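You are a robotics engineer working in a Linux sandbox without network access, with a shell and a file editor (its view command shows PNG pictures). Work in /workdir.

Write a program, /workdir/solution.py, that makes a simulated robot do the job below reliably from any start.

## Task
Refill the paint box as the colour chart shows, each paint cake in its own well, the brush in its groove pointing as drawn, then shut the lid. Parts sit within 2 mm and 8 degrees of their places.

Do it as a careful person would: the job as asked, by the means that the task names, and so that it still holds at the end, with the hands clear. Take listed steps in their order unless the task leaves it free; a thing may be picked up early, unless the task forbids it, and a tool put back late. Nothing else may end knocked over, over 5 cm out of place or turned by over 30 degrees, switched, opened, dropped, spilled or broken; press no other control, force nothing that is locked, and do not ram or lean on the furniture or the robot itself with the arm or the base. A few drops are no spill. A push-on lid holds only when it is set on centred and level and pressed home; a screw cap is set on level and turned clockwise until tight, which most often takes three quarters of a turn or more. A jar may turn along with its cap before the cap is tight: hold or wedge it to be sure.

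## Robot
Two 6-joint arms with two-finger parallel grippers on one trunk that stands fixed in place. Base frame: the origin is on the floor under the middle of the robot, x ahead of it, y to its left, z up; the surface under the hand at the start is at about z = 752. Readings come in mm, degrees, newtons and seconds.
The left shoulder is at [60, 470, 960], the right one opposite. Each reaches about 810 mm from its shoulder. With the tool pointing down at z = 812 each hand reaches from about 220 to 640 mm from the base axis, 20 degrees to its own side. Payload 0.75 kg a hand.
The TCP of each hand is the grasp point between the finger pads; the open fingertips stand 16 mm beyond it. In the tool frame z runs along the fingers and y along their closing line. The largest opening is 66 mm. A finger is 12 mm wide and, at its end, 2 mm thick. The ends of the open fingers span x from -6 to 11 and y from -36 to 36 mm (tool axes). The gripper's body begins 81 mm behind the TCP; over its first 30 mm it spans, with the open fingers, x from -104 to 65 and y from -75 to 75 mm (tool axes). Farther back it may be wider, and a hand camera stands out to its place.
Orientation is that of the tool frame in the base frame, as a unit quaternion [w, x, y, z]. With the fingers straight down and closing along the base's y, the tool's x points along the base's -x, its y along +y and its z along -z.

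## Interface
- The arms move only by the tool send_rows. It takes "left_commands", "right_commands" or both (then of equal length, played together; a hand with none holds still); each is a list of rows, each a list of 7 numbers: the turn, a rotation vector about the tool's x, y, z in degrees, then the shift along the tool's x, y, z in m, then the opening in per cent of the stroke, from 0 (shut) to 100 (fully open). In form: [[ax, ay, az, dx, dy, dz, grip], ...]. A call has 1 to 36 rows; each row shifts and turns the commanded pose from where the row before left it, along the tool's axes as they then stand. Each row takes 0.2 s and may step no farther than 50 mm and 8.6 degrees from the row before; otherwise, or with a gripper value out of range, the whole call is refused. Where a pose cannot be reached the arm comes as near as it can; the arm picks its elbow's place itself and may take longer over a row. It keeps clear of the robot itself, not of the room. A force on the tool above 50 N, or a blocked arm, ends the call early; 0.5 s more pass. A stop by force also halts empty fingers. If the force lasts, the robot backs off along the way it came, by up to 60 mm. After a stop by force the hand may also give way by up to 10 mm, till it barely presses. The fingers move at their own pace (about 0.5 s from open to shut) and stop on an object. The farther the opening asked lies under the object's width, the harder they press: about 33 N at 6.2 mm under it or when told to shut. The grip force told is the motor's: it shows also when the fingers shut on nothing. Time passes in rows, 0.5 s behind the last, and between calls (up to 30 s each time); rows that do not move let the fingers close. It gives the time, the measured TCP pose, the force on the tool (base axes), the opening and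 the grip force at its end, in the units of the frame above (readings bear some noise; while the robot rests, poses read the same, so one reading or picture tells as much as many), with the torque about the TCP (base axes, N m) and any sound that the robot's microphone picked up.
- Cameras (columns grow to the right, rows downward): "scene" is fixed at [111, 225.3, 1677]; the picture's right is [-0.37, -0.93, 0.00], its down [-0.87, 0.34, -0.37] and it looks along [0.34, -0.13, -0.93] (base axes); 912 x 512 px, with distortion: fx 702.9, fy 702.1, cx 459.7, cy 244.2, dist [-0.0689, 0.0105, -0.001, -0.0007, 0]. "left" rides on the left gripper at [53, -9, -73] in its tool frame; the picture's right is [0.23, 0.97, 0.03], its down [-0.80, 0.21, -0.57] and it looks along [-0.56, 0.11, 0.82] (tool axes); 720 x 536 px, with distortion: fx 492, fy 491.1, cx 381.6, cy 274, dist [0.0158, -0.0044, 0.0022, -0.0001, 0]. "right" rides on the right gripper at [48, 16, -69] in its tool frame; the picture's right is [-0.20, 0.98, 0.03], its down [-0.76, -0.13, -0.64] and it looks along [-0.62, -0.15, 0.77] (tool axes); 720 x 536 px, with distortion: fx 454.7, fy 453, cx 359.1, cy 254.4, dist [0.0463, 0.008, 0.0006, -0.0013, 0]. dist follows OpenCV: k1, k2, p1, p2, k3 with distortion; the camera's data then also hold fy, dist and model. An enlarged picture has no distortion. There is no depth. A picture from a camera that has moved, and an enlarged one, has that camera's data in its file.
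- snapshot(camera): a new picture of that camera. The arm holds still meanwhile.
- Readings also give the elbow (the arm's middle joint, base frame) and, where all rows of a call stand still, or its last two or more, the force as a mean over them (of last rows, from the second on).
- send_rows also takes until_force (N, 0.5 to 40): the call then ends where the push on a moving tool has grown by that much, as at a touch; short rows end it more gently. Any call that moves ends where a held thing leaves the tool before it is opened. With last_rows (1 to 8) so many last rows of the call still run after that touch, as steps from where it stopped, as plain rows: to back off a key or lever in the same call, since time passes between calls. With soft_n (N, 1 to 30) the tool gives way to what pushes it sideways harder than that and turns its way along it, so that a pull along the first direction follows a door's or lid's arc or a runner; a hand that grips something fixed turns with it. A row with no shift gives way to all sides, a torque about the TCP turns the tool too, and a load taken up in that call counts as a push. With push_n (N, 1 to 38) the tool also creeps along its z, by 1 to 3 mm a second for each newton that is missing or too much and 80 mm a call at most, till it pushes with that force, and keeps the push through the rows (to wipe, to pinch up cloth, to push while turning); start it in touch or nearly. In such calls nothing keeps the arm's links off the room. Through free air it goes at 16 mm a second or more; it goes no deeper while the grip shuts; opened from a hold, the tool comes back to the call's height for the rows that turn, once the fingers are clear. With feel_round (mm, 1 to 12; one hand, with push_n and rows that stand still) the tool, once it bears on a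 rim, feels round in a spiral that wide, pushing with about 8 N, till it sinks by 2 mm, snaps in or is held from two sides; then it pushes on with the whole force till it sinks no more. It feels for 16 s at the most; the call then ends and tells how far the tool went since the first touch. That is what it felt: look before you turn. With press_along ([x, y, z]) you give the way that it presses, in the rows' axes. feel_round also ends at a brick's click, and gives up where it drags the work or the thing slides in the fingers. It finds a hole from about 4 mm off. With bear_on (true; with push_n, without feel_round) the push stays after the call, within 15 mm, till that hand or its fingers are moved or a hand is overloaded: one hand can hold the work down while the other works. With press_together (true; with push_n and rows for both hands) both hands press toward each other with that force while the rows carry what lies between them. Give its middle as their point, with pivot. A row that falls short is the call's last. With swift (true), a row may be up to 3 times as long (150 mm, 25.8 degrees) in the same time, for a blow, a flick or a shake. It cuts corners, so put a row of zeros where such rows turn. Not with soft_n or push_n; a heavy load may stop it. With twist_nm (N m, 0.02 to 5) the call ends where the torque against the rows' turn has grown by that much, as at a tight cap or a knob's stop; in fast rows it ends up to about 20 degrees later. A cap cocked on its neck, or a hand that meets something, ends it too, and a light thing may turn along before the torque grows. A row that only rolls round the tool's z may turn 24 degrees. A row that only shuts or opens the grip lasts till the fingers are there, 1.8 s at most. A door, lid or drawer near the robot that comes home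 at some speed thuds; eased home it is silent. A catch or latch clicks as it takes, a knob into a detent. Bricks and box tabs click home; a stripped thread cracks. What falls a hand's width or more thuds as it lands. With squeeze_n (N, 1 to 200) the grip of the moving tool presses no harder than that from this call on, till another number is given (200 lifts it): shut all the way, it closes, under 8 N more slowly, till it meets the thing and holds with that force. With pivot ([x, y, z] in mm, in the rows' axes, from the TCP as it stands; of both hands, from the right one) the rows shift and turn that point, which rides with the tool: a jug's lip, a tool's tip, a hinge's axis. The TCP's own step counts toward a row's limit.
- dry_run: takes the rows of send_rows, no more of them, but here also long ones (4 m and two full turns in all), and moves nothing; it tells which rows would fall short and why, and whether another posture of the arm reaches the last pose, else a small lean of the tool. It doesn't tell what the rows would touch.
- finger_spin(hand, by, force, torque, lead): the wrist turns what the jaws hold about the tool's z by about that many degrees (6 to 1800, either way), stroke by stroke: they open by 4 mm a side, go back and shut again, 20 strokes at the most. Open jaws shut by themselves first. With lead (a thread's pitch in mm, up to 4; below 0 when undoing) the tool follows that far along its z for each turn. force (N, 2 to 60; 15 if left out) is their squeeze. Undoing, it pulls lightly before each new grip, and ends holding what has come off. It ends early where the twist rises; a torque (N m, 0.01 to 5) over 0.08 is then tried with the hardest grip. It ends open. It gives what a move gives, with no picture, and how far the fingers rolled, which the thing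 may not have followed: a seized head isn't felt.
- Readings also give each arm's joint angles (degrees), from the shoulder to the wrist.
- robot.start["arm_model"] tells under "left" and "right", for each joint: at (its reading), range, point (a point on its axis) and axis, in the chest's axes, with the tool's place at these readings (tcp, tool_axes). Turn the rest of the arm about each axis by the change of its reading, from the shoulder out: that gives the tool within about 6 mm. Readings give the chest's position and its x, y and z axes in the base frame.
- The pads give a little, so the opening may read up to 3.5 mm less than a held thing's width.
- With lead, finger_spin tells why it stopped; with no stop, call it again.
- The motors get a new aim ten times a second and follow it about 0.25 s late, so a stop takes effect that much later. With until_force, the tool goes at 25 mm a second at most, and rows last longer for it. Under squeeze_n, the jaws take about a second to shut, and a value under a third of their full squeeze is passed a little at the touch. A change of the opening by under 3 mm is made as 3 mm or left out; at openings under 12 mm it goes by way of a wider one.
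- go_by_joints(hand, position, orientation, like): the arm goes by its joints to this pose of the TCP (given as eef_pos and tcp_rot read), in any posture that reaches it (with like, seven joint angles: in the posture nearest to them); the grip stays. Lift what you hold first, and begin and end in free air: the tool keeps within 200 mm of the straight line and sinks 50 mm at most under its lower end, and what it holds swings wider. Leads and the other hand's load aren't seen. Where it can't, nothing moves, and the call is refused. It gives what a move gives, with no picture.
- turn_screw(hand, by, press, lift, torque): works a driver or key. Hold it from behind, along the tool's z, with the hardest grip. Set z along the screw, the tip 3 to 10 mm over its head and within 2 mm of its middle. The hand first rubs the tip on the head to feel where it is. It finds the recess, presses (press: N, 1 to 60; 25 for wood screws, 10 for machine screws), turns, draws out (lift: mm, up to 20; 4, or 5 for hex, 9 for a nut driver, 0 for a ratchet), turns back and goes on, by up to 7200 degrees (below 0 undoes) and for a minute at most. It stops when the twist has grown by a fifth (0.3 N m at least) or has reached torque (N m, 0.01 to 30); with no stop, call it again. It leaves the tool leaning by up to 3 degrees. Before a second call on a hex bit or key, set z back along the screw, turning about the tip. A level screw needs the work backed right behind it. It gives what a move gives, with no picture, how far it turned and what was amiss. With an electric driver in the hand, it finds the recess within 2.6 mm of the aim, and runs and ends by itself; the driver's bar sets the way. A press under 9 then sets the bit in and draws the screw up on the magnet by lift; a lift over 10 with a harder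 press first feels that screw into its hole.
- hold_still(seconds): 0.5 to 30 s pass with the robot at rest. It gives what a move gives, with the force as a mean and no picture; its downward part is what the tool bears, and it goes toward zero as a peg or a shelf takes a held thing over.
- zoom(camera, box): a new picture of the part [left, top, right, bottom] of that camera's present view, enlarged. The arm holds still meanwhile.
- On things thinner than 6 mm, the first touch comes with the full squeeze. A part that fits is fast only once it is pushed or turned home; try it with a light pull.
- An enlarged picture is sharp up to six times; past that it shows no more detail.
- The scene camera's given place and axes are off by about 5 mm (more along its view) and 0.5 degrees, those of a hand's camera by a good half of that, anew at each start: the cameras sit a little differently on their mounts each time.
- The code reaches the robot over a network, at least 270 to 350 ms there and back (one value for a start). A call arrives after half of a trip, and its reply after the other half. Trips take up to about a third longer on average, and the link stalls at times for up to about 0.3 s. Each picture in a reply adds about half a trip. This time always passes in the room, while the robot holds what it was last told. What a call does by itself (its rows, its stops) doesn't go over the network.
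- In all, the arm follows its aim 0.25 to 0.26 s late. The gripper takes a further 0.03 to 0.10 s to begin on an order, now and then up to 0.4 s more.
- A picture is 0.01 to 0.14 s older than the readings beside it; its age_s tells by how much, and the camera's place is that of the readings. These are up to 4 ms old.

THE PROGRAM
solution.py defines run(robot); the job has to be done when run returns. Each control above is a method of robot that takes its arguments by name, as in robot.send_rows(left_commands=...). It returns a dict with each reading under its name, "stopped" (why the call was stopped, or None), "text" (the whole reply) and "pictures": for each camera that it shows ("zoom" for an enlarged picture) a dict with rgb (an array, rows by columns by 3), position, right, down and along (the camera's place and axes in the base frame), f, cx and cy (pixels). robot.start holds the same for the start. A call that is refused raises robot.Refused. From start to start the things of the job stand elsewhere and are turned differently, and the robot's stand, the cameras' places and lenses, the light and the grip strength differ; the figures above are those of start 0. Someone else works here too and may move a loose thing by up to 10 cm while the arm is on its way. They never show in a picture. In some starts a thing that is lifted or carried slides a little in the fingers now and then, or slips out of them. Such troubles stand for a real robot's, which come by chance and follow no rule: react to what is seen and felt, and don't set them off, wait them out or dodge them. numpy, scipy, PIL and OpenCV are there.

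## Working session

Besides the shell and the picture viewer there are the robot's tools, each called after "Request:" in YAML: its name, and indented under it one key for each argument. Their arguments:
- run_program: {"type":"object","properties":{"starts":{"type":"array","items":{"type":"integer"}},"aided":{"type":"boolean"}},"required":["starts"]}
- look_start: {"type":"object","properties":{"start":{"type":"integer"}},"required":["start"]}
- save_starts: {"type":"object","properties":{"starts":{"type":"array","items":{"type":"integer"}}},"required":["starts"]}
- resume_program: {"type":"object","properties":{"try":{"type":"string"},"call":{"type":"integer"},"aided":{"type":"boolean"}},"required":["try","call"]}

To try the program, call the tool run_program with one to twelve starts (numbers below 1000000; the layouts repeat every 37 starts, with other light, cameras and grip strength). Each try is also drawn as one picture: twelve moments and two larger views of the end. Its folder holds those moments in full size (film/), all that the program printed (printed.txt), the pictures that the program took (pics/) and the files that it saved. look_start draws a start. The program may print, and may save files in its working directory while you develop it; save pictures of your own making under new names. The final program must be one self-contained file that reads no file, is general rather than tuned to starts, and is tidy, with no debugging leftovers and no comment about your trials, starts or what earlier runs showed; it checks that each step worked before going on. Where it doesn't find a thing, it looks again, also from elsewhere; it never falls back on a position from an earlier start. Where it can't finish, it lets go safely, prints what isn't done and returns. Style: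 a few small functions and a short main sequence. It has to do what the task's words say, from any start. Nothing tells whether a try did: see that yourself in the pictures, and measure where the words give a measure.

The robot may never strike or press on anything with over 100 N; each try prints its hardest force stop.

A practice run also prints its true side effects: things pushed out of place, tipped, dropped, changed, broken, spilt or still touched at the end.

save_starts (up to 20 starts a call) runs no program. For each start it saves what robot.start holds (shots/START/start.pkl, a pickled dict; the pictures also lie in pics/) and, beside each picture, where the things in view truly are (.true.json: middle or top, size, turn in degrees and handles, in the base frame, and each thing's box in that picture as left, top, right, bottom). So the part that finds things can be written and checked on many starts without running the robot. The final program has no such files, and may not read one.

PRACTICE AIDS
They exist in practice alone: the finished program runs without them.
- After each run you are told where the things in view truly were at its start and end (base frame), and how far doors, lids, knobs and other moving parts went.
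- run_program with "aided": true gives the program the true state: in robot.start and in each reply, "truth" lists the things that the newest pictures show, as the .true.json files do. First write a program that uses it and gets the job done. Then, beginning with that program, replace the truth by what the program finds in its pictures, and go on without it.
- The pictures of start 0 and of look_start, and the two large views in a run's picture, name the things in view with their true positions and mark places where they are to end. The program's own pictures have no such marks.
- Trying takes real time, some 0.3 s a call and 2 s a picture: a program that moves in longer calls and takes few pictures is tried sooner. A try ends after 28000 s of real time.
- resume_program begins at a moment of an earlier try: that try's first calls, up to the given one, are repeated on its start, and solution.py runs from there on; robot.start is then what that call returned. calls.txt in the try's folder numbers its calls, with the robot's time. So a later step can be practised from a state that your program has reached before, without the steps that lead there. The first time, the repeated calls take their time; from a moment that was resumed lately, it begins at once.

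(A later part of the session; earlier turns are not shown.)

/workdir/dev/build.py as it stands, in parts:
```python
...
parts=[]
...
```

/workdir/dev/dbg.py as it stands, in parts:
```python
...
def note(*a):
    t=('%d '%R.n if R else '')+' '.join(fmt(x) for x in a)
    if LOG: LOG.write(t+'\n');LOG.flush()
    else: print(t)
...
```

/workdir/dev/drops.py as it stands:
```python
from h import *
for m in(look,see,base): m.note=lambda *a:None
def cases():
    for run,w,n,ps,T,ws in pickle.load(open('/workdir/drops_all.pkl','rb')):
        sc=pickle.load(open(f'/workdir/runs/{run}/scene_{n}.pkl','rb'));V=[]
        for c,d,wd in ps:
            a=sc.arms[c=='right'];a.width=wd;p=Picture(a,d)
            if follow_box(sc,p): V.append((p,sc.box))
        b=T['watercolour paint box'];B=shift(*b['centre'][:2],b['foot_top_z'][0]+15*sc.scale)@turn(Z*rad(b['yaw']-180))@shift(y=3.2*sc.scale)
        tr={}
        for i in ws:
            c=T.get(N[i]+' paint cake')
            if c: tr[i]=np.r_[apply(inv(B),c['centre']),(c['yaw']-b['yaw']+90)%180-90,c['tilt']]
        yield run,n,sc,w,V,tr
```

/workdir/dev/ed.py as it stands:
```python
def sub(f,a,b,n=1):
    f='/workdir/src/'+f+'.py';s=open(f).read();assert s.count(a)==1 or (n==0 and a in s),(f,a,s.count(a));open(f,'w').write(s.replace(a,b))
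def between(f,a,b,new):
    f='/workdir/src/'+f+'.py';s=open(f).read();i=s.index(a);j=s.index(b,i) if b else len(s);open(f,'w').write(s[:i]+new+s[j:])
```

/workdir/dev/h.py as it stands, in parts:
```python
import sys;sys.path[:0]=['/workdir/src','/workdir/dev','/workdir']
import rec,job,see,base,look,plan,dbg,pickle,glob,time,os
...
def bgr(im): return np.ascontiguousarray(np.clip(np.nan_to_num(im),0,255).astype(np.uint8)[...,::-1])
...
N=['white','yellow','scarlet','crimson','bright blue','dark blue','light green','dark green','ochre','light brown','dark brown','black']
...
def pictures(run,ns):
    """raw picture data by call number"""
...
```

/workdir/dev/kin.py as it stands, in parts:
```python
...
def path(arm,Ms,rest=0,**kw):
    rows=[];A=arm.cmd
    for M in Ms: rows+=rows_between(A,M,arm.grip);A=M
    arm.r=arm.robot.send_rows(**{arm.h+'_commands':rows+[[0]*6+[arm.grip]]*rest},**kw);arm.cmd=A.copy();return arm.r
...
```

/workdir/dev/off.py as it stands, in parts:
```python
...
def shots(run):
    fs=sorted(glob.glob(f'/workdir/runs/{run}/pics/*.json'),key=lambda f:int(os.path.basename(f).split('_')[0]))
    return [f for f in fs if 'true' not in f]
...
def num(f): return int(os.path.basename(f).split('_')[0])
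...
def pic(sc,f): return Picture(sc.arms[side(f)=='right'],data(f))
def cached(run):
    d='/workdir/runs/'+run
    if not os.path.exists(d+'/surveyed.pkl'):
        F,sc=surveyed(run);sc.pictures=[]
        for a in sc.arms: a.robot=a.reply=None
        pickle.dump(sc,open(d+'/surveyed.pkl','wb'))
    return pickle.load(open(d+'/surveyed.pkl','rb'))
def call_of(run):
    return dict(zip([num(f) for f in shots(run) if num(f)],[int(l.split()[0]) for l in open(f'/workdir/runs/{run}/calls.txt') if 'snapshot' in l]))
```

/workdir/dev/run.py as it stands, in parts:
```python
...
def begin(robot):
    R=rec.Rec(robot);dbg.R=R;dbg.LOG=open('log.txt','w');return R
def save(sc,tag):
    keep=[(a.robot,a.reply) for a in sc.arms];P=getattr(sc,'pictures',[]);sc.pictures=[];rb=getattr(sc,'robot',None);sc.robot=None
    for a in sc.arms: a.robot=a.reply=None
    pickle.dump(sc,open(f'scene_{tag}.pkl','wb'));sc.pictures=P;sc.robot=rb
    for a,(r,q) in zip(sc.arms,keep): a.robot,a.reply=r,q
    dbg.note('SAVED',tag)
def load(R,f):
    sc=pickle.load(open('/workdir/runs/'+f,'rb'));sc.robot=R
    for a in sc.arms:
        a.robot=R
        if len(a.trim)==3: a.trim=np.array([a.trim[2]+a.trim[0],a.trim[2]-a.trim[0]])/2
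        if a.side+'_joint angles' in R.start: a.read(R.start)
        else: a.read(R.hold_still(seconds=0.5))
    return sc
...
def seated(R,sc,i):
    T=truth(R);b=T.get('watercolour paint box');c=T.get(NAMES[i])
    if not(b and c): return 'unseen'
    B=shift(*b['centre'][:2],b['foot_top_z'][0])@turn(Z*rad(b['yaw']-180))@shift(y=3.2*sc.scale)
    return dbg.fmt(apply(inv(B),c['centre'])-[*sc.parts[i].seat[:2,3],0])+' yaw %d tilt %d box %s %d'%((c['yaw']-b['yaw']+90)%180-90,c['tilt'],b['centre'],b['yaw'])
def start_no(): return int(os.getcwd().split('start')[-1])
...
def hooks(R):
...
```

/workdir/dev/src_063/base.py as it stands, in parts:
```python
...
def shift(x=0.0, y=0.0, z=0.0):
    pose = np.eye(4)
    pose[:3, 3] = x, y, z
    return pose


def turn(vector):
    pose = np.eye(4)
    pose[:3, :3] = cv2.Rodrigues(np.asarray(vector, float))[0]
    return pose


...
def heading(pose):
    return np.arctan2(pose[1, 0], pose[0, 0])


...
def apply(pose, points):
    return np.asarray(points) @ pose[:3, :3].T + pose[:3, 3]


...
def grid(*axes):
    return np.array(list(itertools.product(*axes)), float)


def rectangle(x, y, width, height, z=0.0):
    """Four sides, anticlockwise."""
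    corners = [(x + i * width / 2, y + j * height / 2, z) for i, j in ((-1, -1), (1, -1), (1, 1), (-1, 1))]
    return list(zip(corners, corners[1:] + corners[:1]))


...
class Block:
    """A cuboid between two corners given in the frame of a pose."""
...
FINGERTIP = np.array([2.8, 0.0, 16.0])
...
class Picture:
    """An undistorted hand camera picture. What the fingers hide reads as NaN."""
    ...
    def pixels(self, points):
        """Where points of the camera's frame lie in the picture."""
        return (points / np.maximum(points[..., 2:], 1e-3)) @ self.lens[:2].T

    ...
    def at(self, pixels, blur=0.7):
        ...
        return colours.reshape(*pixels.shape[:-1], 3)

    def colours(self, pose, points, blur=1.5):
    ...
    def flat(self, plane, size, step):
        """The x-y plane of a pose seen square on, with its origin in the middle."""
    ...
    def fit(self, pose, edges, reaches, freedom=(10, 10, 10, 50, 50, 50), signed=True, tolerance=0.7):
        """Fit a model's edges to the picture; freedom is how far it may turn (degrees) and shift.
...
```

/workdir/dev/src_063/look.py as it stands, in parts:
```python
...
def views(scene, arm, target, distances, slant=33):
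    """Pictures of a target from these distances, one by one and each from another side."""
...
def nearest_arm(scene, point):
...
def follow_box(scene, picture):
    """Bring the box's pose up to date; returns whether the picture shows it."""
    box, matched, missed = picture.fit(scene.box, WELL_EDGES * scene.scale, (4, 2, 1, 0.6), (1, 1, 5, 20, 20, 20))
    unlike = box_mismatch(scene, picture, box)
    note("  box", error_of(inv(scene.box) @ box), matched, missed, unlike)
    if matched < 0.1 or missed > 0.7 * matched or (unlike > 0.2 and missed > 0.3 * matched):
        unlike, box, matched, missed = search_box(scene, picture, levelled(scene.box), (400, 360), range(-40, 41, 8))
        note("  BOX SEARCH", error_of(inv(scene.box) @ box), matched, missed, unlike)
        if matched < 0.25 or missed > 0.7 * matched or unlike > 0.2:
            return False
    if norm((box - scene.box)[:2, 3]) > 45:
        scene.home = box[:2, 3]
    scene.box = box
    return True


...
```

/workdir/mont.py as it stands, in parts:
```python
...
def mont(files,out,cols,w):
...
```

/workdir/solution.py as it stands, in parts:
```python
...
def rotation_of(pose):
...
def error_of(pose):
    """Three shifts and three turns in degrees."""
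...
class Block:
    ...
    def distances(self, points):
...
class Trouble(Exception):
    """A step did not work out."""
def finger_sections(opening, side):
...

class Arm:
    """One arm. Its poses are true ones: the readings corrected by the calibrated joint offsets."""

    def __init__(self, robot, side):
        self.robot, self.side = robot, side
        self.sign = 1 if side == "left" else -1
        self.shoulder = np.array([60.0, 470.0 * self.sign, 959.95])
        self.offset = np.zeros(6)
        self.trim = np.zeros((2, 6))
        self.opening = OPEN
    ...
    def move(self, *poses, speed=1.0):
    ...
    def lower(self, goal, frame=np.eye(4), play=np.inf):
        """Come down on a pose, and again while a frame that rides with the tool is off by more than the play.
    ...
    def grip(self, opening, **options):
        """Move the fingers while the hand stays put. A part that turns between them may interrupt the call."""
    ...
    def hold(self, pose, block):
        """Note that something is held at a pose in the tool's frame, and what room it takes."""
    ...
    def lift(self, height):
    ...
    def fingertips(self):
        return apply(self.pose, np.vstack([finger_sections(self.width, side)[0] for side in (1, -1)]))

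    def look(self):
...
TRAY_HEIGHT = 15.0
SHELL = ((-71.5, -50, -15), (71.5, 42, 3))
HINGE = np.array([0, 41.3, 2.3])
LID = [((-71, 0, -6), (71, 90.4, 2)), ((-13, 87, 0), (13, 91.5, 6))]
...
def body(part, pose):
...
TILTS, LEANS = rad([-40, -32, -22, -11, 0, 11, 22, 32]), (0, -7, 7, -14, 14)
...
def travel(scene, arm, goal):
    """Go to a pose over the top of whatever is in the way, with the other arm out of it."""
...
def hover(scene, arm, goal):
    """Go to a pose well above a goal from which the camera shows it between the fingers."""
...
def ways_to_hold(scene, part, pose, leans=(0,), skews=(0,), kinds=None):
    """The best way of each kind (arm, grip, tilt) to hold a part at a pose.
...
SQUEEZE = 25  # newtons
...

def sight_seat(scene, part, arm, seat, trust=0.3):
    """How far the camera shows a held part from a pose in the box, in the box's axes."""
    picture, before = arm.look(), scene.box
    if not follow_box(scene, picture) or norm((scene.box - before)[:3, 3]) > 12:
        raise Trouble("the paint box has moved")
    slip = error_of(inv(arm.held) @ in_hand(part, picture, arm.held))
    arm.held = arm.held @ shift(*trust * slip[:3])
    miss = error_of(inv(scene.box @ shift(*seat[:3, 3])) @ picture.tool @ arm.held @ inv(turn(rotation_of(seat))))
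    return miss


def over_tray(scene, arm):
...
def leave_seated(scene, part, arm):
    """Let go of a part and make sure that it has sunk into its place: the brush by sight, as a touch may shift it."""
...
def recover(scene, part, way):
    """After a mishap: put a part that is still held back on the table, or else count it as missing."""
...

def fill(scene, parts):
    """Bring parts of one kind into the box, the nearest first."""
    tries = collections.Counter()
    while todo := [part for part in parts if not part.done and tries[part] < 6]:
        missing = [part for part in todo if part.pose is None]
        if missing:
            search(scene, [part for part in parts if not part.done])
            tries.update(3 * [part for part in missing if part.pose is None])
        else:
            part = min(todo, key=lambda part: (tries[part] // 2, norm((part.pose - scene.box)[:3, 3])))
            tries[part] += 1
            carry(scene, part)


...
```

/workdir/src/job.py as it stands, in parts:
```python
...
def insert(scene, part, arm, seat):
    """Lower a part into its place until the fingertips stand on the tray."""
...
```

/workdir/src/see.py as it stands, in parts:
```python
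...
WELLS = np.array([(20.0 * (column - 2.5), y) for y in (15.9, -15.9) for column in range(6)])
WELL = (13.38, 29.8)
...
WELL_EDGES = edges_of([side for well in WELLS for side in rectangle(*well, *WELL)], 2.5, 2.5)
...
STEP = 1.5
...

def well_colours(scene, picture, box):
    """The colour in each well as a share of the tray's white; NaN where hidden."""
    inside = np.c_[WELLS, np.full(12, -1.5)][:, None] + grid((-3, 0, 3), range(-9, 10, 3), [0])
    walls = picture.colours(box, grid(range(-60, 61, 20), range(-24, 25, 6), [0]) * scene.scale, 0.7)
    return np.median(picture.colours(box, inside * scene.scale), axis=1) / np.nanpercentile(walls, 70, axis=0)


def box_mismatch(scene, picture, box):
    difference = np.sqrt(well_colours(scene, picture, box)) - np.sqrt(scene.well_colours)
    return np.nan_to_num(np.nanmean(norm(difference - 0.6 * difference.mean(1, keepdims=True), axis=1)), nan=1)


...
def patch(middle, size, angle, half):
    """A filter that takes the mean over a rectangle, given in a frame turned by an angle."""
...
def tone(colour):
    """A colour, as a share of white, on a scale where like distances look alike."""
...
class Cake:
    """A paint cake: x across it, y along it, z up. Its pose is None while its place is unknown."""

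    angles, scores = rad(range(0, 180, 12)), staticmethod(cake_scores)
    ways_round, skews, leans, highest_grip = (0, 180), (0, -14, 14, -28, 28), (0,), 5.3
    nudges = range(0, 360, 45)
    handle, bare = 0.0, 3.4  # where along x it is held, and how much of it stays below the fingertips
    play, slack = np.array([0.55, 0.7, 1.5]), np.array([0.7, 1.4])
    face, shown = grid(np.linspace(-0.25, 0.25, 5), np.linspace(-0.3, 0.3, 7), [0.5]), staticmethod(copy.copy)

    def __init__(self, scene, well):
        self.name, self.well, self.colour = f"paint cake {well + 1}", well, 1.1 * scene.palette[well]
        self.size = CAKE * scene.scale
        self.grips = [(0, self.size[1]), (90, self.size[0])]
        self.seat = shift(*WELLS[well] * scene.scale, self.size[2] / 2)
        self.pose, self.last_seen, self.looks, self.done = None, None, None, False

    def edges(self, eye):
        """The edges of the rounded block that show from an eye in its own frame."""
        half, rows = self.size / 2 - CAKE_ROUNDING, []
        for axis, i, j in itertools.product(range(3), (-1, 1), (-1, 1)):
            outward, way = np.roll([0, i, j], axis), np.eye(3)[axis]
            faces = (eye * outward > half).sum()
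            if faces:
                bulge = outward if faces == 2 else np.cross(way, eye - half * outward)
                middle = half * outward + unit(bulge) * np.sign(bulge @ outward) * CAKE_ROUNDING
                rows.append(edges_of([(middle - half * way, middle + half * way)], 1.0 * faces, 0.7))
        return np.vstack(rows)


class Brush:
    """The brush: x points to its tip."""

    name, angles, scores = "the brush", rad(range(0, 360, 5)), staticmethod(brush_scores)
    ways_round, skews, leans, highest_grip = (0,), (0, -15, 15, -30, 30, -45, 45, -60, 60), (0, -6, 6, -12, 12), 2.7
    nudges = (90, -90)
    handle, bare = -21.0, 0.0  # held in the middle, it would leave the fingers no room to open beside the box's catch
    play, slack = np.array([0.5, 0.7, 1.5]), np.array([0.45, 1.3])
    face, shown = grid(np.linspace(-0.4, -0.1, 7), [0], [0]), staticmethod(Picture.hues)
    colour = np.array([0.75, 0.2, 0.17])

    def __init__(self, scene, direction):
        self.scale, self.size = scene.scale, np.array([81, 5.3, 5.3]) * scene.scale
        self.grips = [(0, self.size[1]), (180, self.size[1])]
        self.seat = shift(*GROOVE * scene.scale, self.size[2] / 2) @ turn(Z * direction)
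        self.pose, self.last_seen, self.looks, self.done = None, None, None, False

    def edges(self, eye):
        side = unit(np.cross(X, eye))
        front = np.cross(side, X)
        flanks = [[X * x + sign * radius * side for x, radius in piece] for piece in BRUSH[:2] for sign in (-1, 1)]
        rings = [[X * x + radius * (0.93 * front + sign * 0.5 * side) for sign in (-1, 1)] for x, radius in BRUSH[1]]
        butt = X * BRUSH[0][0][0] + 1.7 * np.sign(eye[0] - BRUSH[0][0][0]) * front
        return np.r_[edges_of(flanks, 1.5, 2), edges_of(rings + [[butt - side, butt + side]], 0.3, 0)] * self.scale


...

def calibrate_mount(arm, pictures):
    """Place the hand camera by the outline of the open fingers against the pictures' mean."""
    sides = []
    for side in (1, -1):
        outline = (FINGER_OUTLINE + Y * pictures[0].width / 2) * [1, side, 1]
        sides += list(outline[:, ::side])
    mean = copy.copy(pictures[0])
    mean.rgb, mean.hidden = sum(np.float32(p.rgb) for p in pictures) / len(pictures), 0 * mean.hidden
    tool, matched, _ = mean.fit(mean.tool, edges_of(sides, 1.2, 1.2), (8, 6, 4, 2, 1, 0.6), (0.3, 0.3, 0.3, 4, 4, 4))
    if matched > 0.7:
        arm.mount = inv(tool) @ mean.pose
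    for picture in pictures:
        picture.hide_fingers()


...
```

View /workdir/v.png

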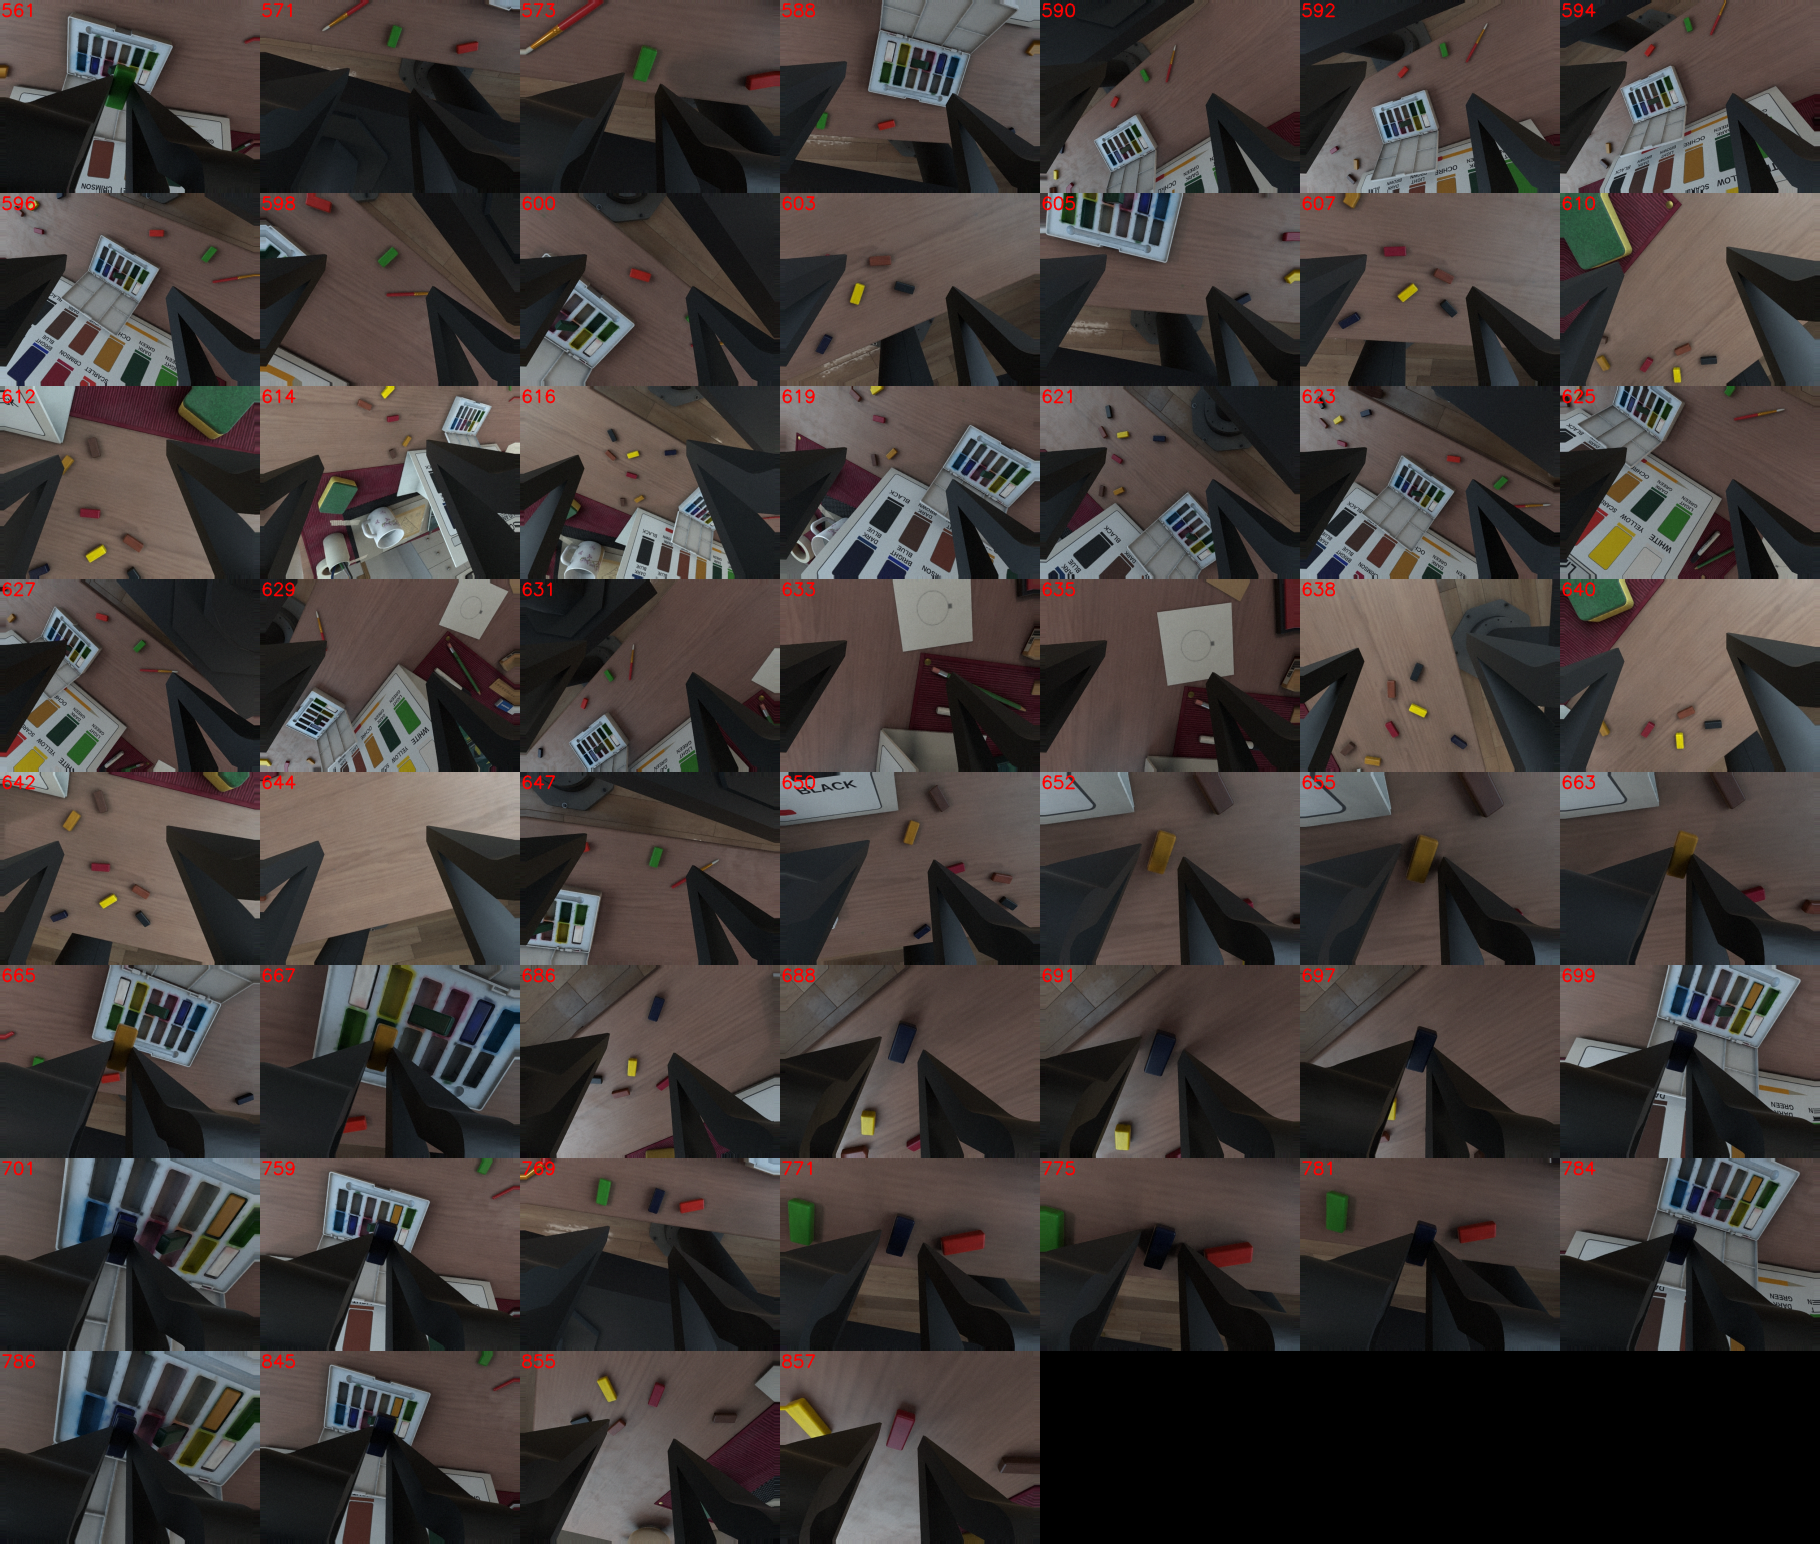

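```bash
cd /workdir; for d in runs/0[3-6]*; do n=$(ls $d | grep -c '^scene_[0-9]'); [ $n -gt 10 ] && echo -n "$(basename $d):$n "; done; echo; cat > t84.py <<'E'
import sys;sys.path.insert(0,'dev')
from h import *
for m in(look,see,base): m.note=lambda *a:None
rows=[]
for run in sys.argv[2:]:
    ns=sorted(int(os.path.basename(f)[6:-4]) for f in glob.glob(f'runs/{run}/scene_[0-9]*.pkl'))
    P=pictures(run,set(range(ns[0],ns[-1]+60)))
    for a,b in zip(ns,ns[1:]+[ns[-1]+60]):
        sc=pickle.load(open(f'runs/{run}/scene_{a}.pkl','rb'));k=0
        for n in range(a+1,b+1):
            if n not in P: continue
            c,d,mv,T=P[n];arm=sc.arms[c=='right'];arm.width=float(mv[c+'_grip_width']);arm.load=np.zeros((0,3))
            if 8<arm.width<14: arm.load=Block(shift(*FINGERTIP),(-14,-6,-4),(14,6,4)).corners
            p=Picture(arm,d);t=apply(inv(sc.box)@p.tool,FINGERTIP)
            if t[2]<10:
                k+=1
                if k%3: continue
            box,m,mi=p.fit(sc.box,WELL_EDGES*sc.scale,(4,2,1,.6),(1,1,5,20,20,20))
            if m<.1 or mi>.7*m: continue
            sc.box=box;r=[int(run.split('start')[1]),n,*t,m,mi,box_mismatch(sc,p,box)]
            for x in(-20,20):
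                q,m2,mi2=p.fit(box@shift(x*sc.scale),WELL_EDGES*sc.scale,(1,.6),(1,1,5,20,20,20));r+=[m2,mi2,box_mismatch(sc,p,q)]
            rows.append(r)
np.save(sys.argv[1],rows)
E
```

```text
032_start13:18 032_start17:18 032_start18:17 032_start20:17 032_start21:16 032_start23:18 032_start25:16 032_start6:17 036_start10:30 036_start14:24 036_start16:16 036_start27:17 036_start30:18 036_start32:19 036_start35:19 036_start36:15 037_start10:25 037_start47:25 037_start64:20 037_start72:19 041_start149:20 041_start163:16 041_start167:19 041_start170:16 041_start174:21 041_start176:20 041_start181:20 041_start64:17 048_start382:24 048_start394:23 048_start401:23 048_start404:13 049_start382:24 049_start401:21 061_start464:19 
```

```bash
cd /workdir; export OMP_NUM_THREADS=1; (python t84.py al0.npy 041_start{149,163,167,170,174} 036_start{14,16} & python t84.py al1.npy 041_start{176,181,64} 048_start{382,394,401} 036_start30; wait); python - <<'E'
import numpy as np
np.set_printoptions(precision=2,suppress=True,linewidth=200)
A=np.vstack([np.load('al0.npy'),np.load('al1.npy')]);print(len(A))
d=np.minimum(A[:,10],A[:,13])-A[:,7]
e=np.minimum(A[:,9],A[:,12])-A[:,6]
for name,s in (('close',(A[:,4]<60)&(abs(A[:,2])<70)&(abs(A[:,3])<50)),('wide',A[:,5]>.45),('all',A[:,0]>0)):
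    print(name,s.sum(),'true',np.percentile(A[s,7],[5,50,95,99,100]),'gain',np.percentile(d[s],[0,.5,1,5,25,50]),'missed gain',np.percentile(e[s],[0,.5,1,5,25,50]))
print(A[np.argsort(d)[:12]])
E
```

```text
810
close 396 true [0.02 0.05 0.09 0.15 1.  ] gain [-0.73  0.02  0.02  0.06  0.11  0.15] missed gain [-0.03 -0.02 -0.02 -0.01  0.    0.03]
wide 607 true [0.02 0.05 0.09 0.15 0.28] gain [-0.    0.02  0.03  0.07  0.12  0.16] missed gain [-0.09 -0.05 -0.04 -0.01  0.    0.07]
all 810 true [0.02 0.04 0.1  0.2  1.  ] gain [-0.73 -0.    0.    0.05  0.11  0.15] missed gain [-0.09 -0.06 -0.05 -0.01  0.    0.05]
[[ 176.    720.     28.83  -16.39   -0.2     0.24    0.01    1.      0.19    0.01    1.      0.22    0.12    0.27]
 [ 382.    901.    101.3   -47.45   19.4     0.16    0.      1.      0.17    0.03    1.      0.12    0.09    0.37]
 [ 401.     95.     47.19 -162.6    17.49    0.11    0.01    0.04    0.11    0.01    0.03    0.11    0.01    0.16]
 [ 176.    743.   -147.49  -80.88   93.59    0.57    0.      0.19    0.42    0.02    0.19    0.53    0.17    0.26]
 [  64.    503.    197.01 -206.19   -4.68    0.29    0.07    0.28    0.15    0.05    0.36    0.36    0.17    0.28]
 [ 176.    177.     48.64   18.51   -0.47    0.31    0.      1.      0.26    0.      1.      0.32    0.1     1.  ]
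 [  30.     88.    -78.88 -111.79   98.74    0.13    0.04    1.      0.12    0.03    1.      0.13    0.04    1.  ]
 [ 382.    277.    185.79   87.96  111.97    0.24    0.      0.03    0.11    0.      0.03    0.24    0.17    0.22]
 [ 382.    334.    191.1    81.61  130.25    0.24    0.      0.03    0.1     0.      0.03    0.24    0.16    0.21]
 [  14.    119.    187.11  -18.34   98.41    0.47    0.      0.03    0.36    0.02    0.04    0.44    0.12    0.15]
 [ 163.    134.     77.96 -108.92   18.98    0.32    0.01    0.07    0.19    0.01    0.16    0.32    0.01    0.08]
 [ 174.    167.    106.46 -182.06   99.18    0.57    0.03    0.05    0.42    0.03    0.06    0.56    0.18    0.13]]
```

```bash
cd /workdir; python - <<'E'
import sys;sys.path.insert(0,'dev')
from ed import *
sub('look','''    unlike = box_mismatch(scene, picture, box)
    note("  box"''','''    unlike, *a_well_off = [box_mismatch(scene, picture, box @ shift(x * scene.scale)) for x in (0, -20, 20)]
    note("  box"''')
sub('look','''(unlike > 0.2 and missed > 0.3 * matched):''','''(unlike > 0.2 and missed > 0.3 * matched) or min(a_well_off) + 0.04 < unlike < 1:''')
between('see','def well_colours(','def box_mismatch','''def box_colours(scene, picture, box, points):
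    """The colours at points of the box as shares of its tray's white; NaN where hidden."""
    walls = picture.colours(box, grid(range(-60, 61, 20), range(-24, 25, 6), [0]) * scene.scale, 0.7)
    return picture.colours(box, points * scene.scale) / np.nanpercentile(walls, 70, axis=0)


''')
sub('see','''    difference = np.sqrt(well_colours(scene, picture, box)) - np.sqrt(scene.well_colours)
''','''    """How unlike what they should hold the wells look; 1 if all are hidden."""
    inside = np.c_[WELLS, np.full(12, -1.5)][:, None] + grid((-3, 0, 3), range(-9, 10, 3), [0])
    difference = np.sqrt(np.median(box_colours(scene, picture, box, inside), axis=1)) - np.sqrt(scene.well_colours)
''')
E
grep -n "well_colours(" src/*.py
cat > t85.py <<'E'
import sys;sys.path.insert(0,'dev')
from drops import *
import off
C=list(cases())
# real cases
for run,rng,w,done in (('063_start478',(180,260),7,[0]),('063_start478',(1005,1012),7,[0,3,4]),('063_start478',(1170,1200),7,[0,3,4,10]),('063_start478',(2000,3000),7,[0,2,3,4,5,9,10,11]),('063_start484',(700,950),4,[0,1,2,3,5,6,7,8,9,10,11])):
    sc=off.cached(run);K=off.call_of(run);V=[]
    for i in done: sc.well_colours[i]=.9*sc.parts[i].colour;sc.parts[i].done=True
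    if '478' in run and rng[0]>900: sc.well_colours[7]=.9*sc.parts[8].colour;sc.parts[8].done=True
    for f in off.shots(run)[::-1]:
        if off.num(f) and rng[0]<=K[off.num(f)]<=rng[1] and len(V)<4:
            p=off.pic(sc,f)
            if 150<norm((p.pose-sc.box)[:3,3])<330 and np.isnan(p.colours(sc.box,grid((-40,0,40),(-20,20),[0]))).mean()<.2 and follow_box(sc,p):
                if p.at(p.pixels(apply(inv(p.arm.mount),[[3,12,0],[3,-12,0]]))).mean()>45: V.append((p,sc.box))
    print(run,len(V));C.append((run,rng[0],sc,w,V,{w:np.zeros(5)}))
pickle.dump(C,open('dropcases.pkl','wb'))
E
python t85.py
```

```text
063_start478 1
063_start478 1
063_start478 1
063_start478 4
063_start484 1
```

```bash
cd /workdir; python - <<'E'
import sys;sys.path.insert(0,'dev')
from ed import *
sub('see','''def calibrate_mount(''','''def tray_likeness(scene, part, picture):
    """For spots just over the tray, how much more they look like a part than like what lies below them."""
    spots = grid(*[np.arange(-half, half + 1) * STEP for half in (34, 48)], [3]).reshape(69, 97, 3)[..., [1, 0, 2]]
    eye = (inv(scene.box) @ picture.pose)[:3, 3] / scene.scale
    below = (spots + (spots - eye) * 3 / eye[2])[..., None, :2]
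    outside = (abs(below - WELLS) - np.array(WELL) / 2).max(3)
    possible = np.dstack([outside < 1.5, outside.min(2) > -1.5])
    seen = tone(box_colours(scene, picture, scene.box, spots))
    unlike = norm(seen[:, :, None] - tone(np.vstack([scene.well_colours, np.ones(3), 0.9 * part.colour])), axis=3)
    return np.clip(np.where(possible, unlike[..., :-1], 1).min(2) - unlike[..., -1], -0.6, 0.25)


def calibrate_mount(''')
E
cat > t86.py <<'E'
import sys;sys.path.insert(0,'dev')
from drops import *
C=pickle.load(open('dropcases.pkl','rb'));ims=[]
for run,n,sc,w,V,tr in C:
    L=[]
    for p,sc.box in V: L.append(tray_likeness(sc,sc.parts[w],p))
    e=np.nan_to_num(np.nanmean(L,0));a=bgr(p.flat(sc.box@shift(z=3),(145.6*sc.scale,103.6*sc.scale),.75*sc.scale)[::-1])
    b=cv2.resize(bgr(np.dstack([e*1000,e*1000,-e*600]))[::-1],None,fx=2,fy=2,interpolation=0);cv2.putText(b,N[w],(3,12),0,.45,(0,0,255),1);ims.append(np.hstack([a,b]))
mont(ims,'v.png',4,388)
E
python t86.py
```

```text
(no output)
```

View /workdir/v.png

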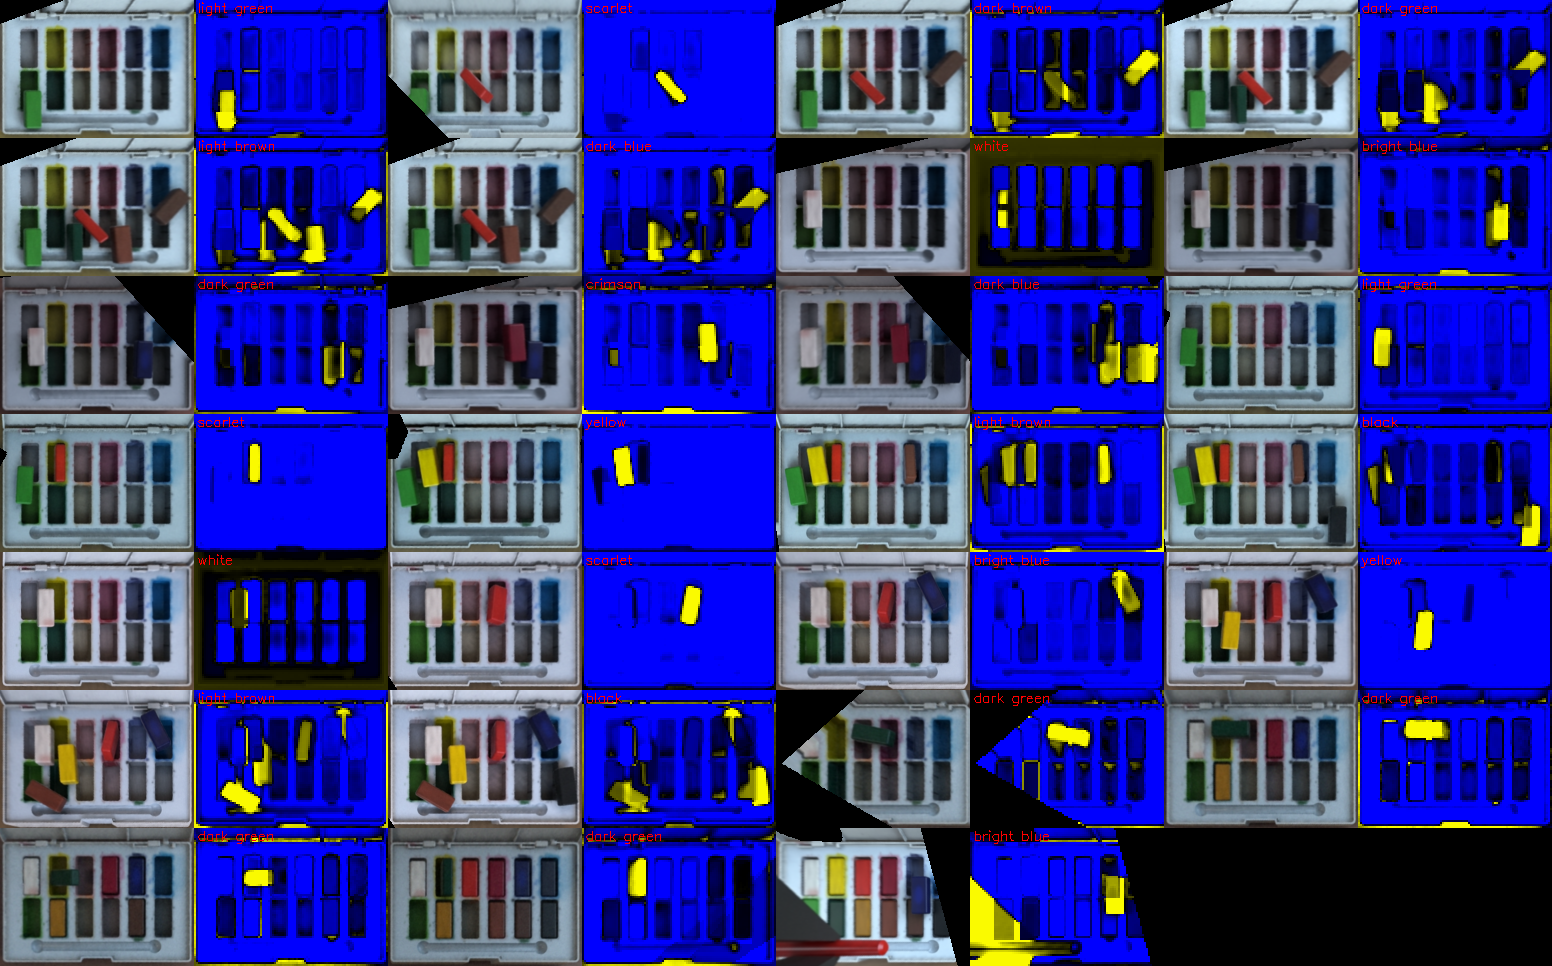

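```bash
cd /workdir; python - <<'E'
import sys;sys.path.insert(0,'dev')
from ed import *
sub('see','''def calibrate_mount(''','''def spot_on_tray(scene, part, likeness):
    """(score, pose in the box's frame) of the place on the tray that looks most like a part."""
    places = []
    for angle in rad(range(0, 180, 6)):
        scores = cv2.filter2D(np.float32(np.nan_to_num(likeness)), -1, patch((0, 0), part.footprint, angle, 14))
        _, score, _, place = cv2.minMaxLoc(scores[6:-10, 5:-5])
        places.append((score, shift(*np.subtract(place, (43, 28)) * STEP * scene.scale) @ turn(Z * angle) @ shift(-part.handle)))
    return max(places, key=lambda place: place[0])


def calibrate_mount(''')
sub('see','''    nudges = range(0, 360, 45)
''','''    nudges, footprint = range(0, 360, 45), (10.5, 27)
''')
sub('see','''    nudges = (90, -90)
''','''    nudges, footprint = (90, -90), (39, 4)
''')
E
cat > t87.py <<'E'
import sys;sys.path.insert(0,'dev')
from drops import *
np.set_printoptions(precision=2,suppress=True,linewidth=200)
C=pickle.load(open('dropcases.pkl','rb'));ims=[]
def det(sc,V,w):
    L=[]
    for p,sc.box in V: L.append(tray_likeness(sc,sc.parts[w],p))
    return spot_on_tray(sc,sc.parts[w],np.nanmean(L,0))
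for run,n,sc,w,V,tr in C:
    s,q=det(sc,V,w);t=tr[w]
    print(run[9:],n,N[w],'%.3f'%s,(q[:2,3]-t[:2]).round(1),round((np.degrees(heading(q))-t[3]+90)%180-90),t[4])
    if len(tr)==1: print('     others',np.array([det(sc,V,i)[0] for i in range(13) if i!=w and not sc.parts[i].done]))
    p,sc.box=V[-1];a=bgr(p.flat(sc.box@shift(z=3),(160.1,110.1),.6));cv2.polylines(a,[np.int32((apply(q,[r[0] for r in rectangle(0,0,12,27)])[:,:2]/.6+(132.5,91)))],True,(0,255,0));ims.append(a[::-1])
mont(ims,'v.png',7,266)
E
python t87.py
```

```text
480 83 light green 0.229 [ 1.10 -2.40] 0 0.0
     others [ 0.03 -0.22 -0.31 -0.20 -0.08  0.01  0.06 -0.04 -0.02  0.04  0.01 -0.28]
480 113 scarlet 0.160 [ 0.10 -0.30] 36 108.0
480 140 dark brown 0.217 [2.30 1.00] 1 0.0
480 169 dark green 0.221 [ 0.90 -0.80] -66 90.0
480 195 light brown 0.225 [ 0.70 -1.50] -5 0.0
480 221 dark blue 0.176 [-122.90    6.70] -16 90.0
474 109 white 0.128 [ 0.10 -0.80] -1 0.0
     others [-0.24 -0.25 -0.17 -0.06  0.01 -0.09 -0.02 -0.10 -0.07  0.01  0.04 -0.28]
474 151 bright blue 0.228 [ 0.30 -0.30] 1 0.0
474 177 dark green 0.092 [ 41.80 101.10] 3 0.0
474 203 crimson 0.243 [ 0.30 -1.20] -4 0.0
474 231 dark blue 0.228 [ 2.00 -1.30] -7 0.0
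463 90 light green 0.225 [-2.20 -0.00] 3 0.0
     others [ 0.03 -0.24 -0.35 -0.18 -0.10 -0.07  0.03 -0.06 -0.11 -0.01 -0.03 -0.30]
463 116 scarlet 0.152 [-0.40 -0.20] 88 90.0
463 155 yellow 0.242 [-1.50 -1.00] -4 0.0
463 183 light brown 0.156 [ 0.80 -1.70] -90 90.0
463 210 black 0.215 [ 1.70 -2.00] 1 0.0
473 91 white 0.080 [ 0.70 -0.90] 0 0.0
     others [-0.26 -0.31 -0.14 -0.10 -0.07 -0.10 -0.02 -0.14 -0.07 -0.03 -0.05 -0.25]
473 116 scarlet 0.242 [-0.20  0.20] 0 20.0
473 144 bright blue 0.160 [-2.30  2.70] -9 0.0
473 194 yellow 0.241 [-1.40 -1.10] -1 0.0
473 221 light brown 0.249 [-0.40 -1.20] 1 180.0
473 270 black 0.216 [ 2.30 -0.20] -1 0.0
478 180 dark green 0.245 [ 1.50 18.20] 78 0.0
     others [0.01 0.00 0.00 0.08 0.17 0.07 0.01 0.00 0.08 0.22 0.00]
478 1005 dark green 0.247 [-22.70  22.70] -90 0.0
     others [-0.15 -0.08  0.23  0.20  0.06  0.17  0.24 -0.08]
478 1170 dark green 0.154 [-22.70  13.60] -90 0.0
     others [-0.16 -0.08  0.13  0.07  0.03  0.16 -0.10]
478 2000 dark green 0.228 [-30.30  13.60] 0 0.0
     others [-0.20  0.15 -0.10]
484 700 bright blue 0.250 [-64.90 -19.60] 0 0.0
     others [0.25]
```

View /workdir/v.png

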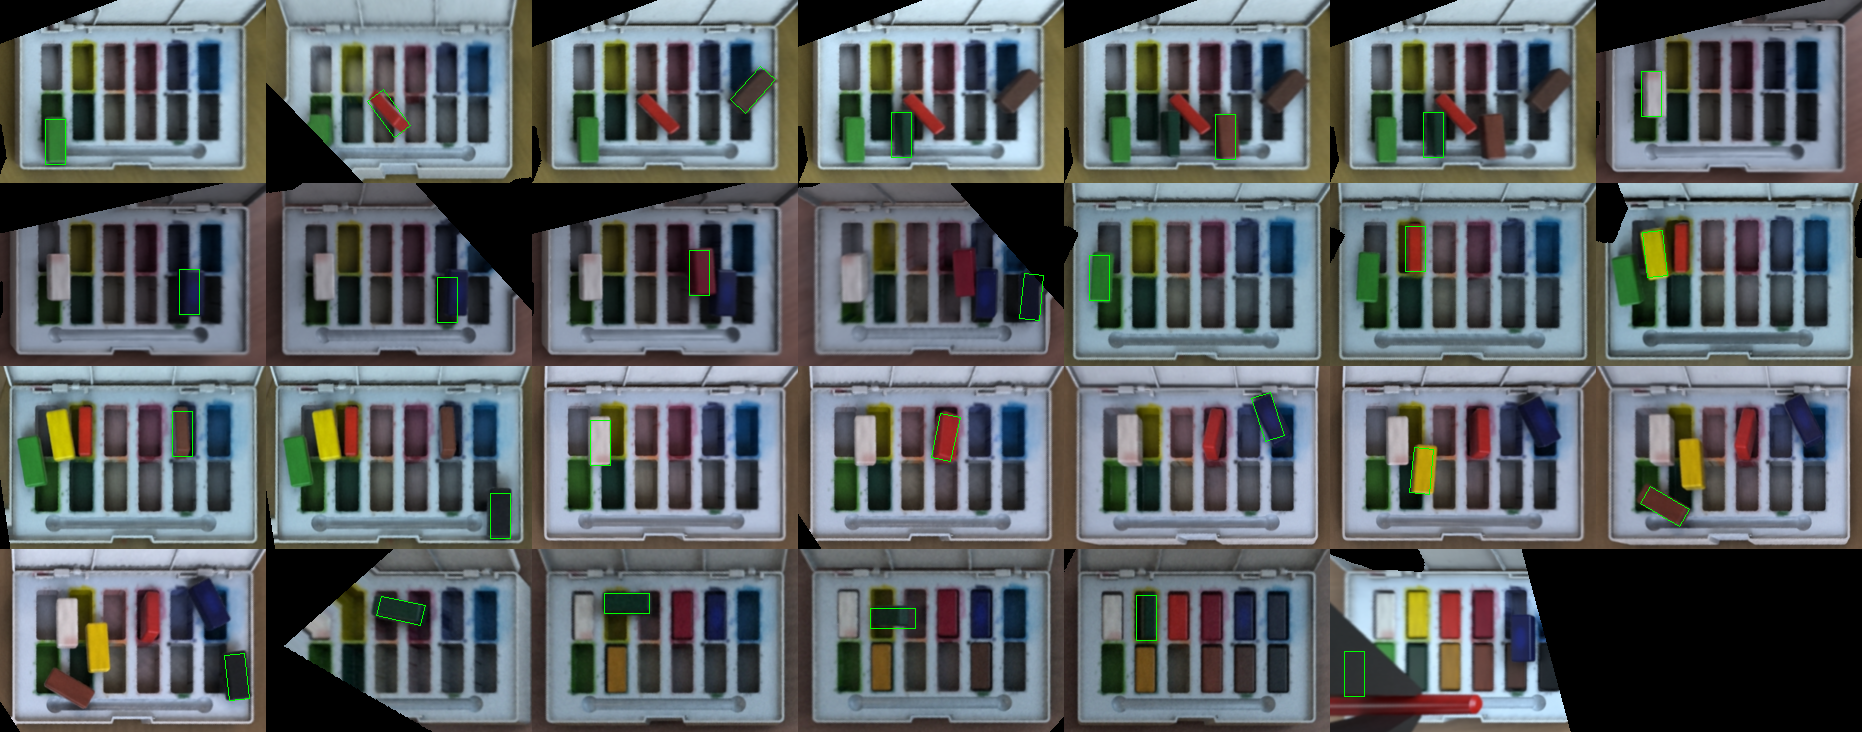

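```bash
cd /workdir; python - <<'E'
import sys;sys.path.insert(0,'dev')
from ed import *
sub('see','''SHELL = ((-71.5, -50, -15), (71.5, 42, 3))
''','''SHELL, INSIDE_RIM = ((-71.5, -50, -15), (71.5, 42, 3)), ((-66, -44, -15), (66, 37, 15))
''')
open('src/look.py','a').write('''

def search_tray(scene, part):
    """Where in the box's frame a part has fallen on the tray; None if it does not show there."""
    pictures = views(scene, nearest_arm(scene, scene.box[:3, 3]), scene.box[:3, 3], (220,) * 4)
    likeness = [tray_likeness(scene, part, picture) for picture in pictures if follow_box(scene, picture)]
    score, place = spot_on_tray(scene, part, np.nanmean(likeness, axis=0)) if likeness else (0, None)
    note("TRAY", part.name, score, place is not None and error_of(place))
    return place if score > 0.06 else None
''')
sub('job','''def fill(scene, parts):''','''def pinch_on_tray(scene, part, way):
    """Shut the fingers just over the tray, or over its rim where they would catch on that, and hold what is between them."""
    arm, grasp = way.arm, inv(scene.box) @ way.pose @ way.hold
    tips = apply(grasp, fingertips(way.opening))
    inside = Block(np.eye(4), *np.array(INSIDE_RIM) * scene.scale).distances(tips).max() < 0
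    grasp, arm.opening = shift(z=(0.8 if inside else 4) - tips[:, 2].min()) @ grasp, way.opening
    hover(scene, arm, scene.box @ grasp)
    for height in (25, 12, 0):
        sight_box(scene, arm)
        arm.lower(shift(z=height) @ scene.box @ grasp, play=np.array([2, 2, 0.6]) + height)
    arm.grip(0, squeeze_n=SQUEEZE)
    note("  PINCH", inside, arm.width, over_tray(scene, arm))
    arm.hold(inv(way.hold), body(part, inv(way.hold)))


def retrieve(scene, part):
    """If a missing part has fallen into the box, put it back on the table, unless it lies flush in its own place."""
    place = search_tray(scene, part)
    if place is None and isinstance(part, Brush):
        return
    at_home = place is None or norm(apply(place - part.seat, X * part.handle)[:2]) < 3
    pose = scene.box @ (part.seat if place is None else shift(z=part.size[2] / 2) @ place)
    way = min(ways_to_hold(scene, part, pose, LEANS, part.skews).values(), key=lambda way: way.cost)
    note("RETRIEVE", part.name, at_home, way.cost)
    if way.cost < np.inf:
        with contextlib.suppress(Trouble):
            pinch_on_tray(scene, part, way)
            if at_home and way.arm.width < 2:
                return leave_seated(scene, part, way.arm)
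        recover(scene, part, way)


def fill(scene, parts):''')
sub('job','''            tries.update(3 * [part for part in missing if part.pose is None])
''','''            for part in [part for part in todo if part.pose is None]:
                retrieve(scene, part)
                tries[part] += 3 * (part.pose is None)
''')
sub('job','''def sight_seat(scene, part, arm, seat, trust=0.3):
    """How far the camera shows a held part from a pose in the box, in the box's axes."""
    picture, before = arm.look(), scene.box
    if not follow_box(scene, picture) or norm((scene.box - before)[:3, 3]) > 12:
        raise Trouble("the paint box has moved")
''','''def sight_box(scene, arm):
    """A new picture that shows the box about where it was."""
    picture, before = arm.look(), scene.box
    if not follow_box(scene, picture) or norm((scene.box - before)[:3, 3]) > 12:
        raise Trouble("the paint box has moved")
    return picture


def sight_seat(scene, part, arm, seat, trust=0.3):
    """How far the camera shows a held part from a pose in the box, in the box's axes."""
    picture = sight_box(scene, arm)
''')
sub('base','''class Arm:
''','''def fingertips(opening):
    return np.vstack([finger_sections(opening, side)[0] for side in (1, -1)])


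class Arm:
''')
sub('base','''apply(self.pose, np.vstack([finger_sections(self.width, side)[0] for side in (1, -1)]))''','''apply(self.pose, fingertips(self.width))''')
E
cat > dev/drv_rescue.py <<'E'
import sys;sys.path[:0]=['/workdir/src','/workdir/dev']
from run import *
def run(robot):
    R=begin(robot);hooks(R);rng=np.random.default_rng(start_no());ins=job.insert
    plan=dict(zip(rng.permutation(12)[:6].tolist(),[0,0,.3,.6,.9,1]));plan[12]=[0,.5,1,.8][start_no()%4]
    def insert(sc,p,arm,seat):
        i=sc.parts.index(p)
        if i not in plan: return ins(sc,p,arm,seat)
        k=plan.pop(i);s=shift(z=2.4)@seat;hover(sc,arm,sc.box@s@inv(arm.held));sight_seat(sc,p,arm,s);goal=sc.box@s@inv(arm.held)
        if k==1:
            travel(sc,arm,shift(z=9)@goal);sight_seat(sc,p,arm,s);arm.lower(sc.box@s@inv(arm.held),arm.held@inv(turn(rotation_of(s))),p.play)
        elif k: arm.move(shift(*k*(goal-arm.pose)[:3,3])@arm.pose)
        arm.grip(arm.width+6);arm.lift(15);arm.grip(0);arm.look();print(R.n,'DROP',i+1,k,seated(R,sc,i).split(' box')[0]);raise Trouble('test')
    job.insert=insert;job.run(R)
E
cp dev/drv_rescue.py solution.py
```

```text
(no output)
```

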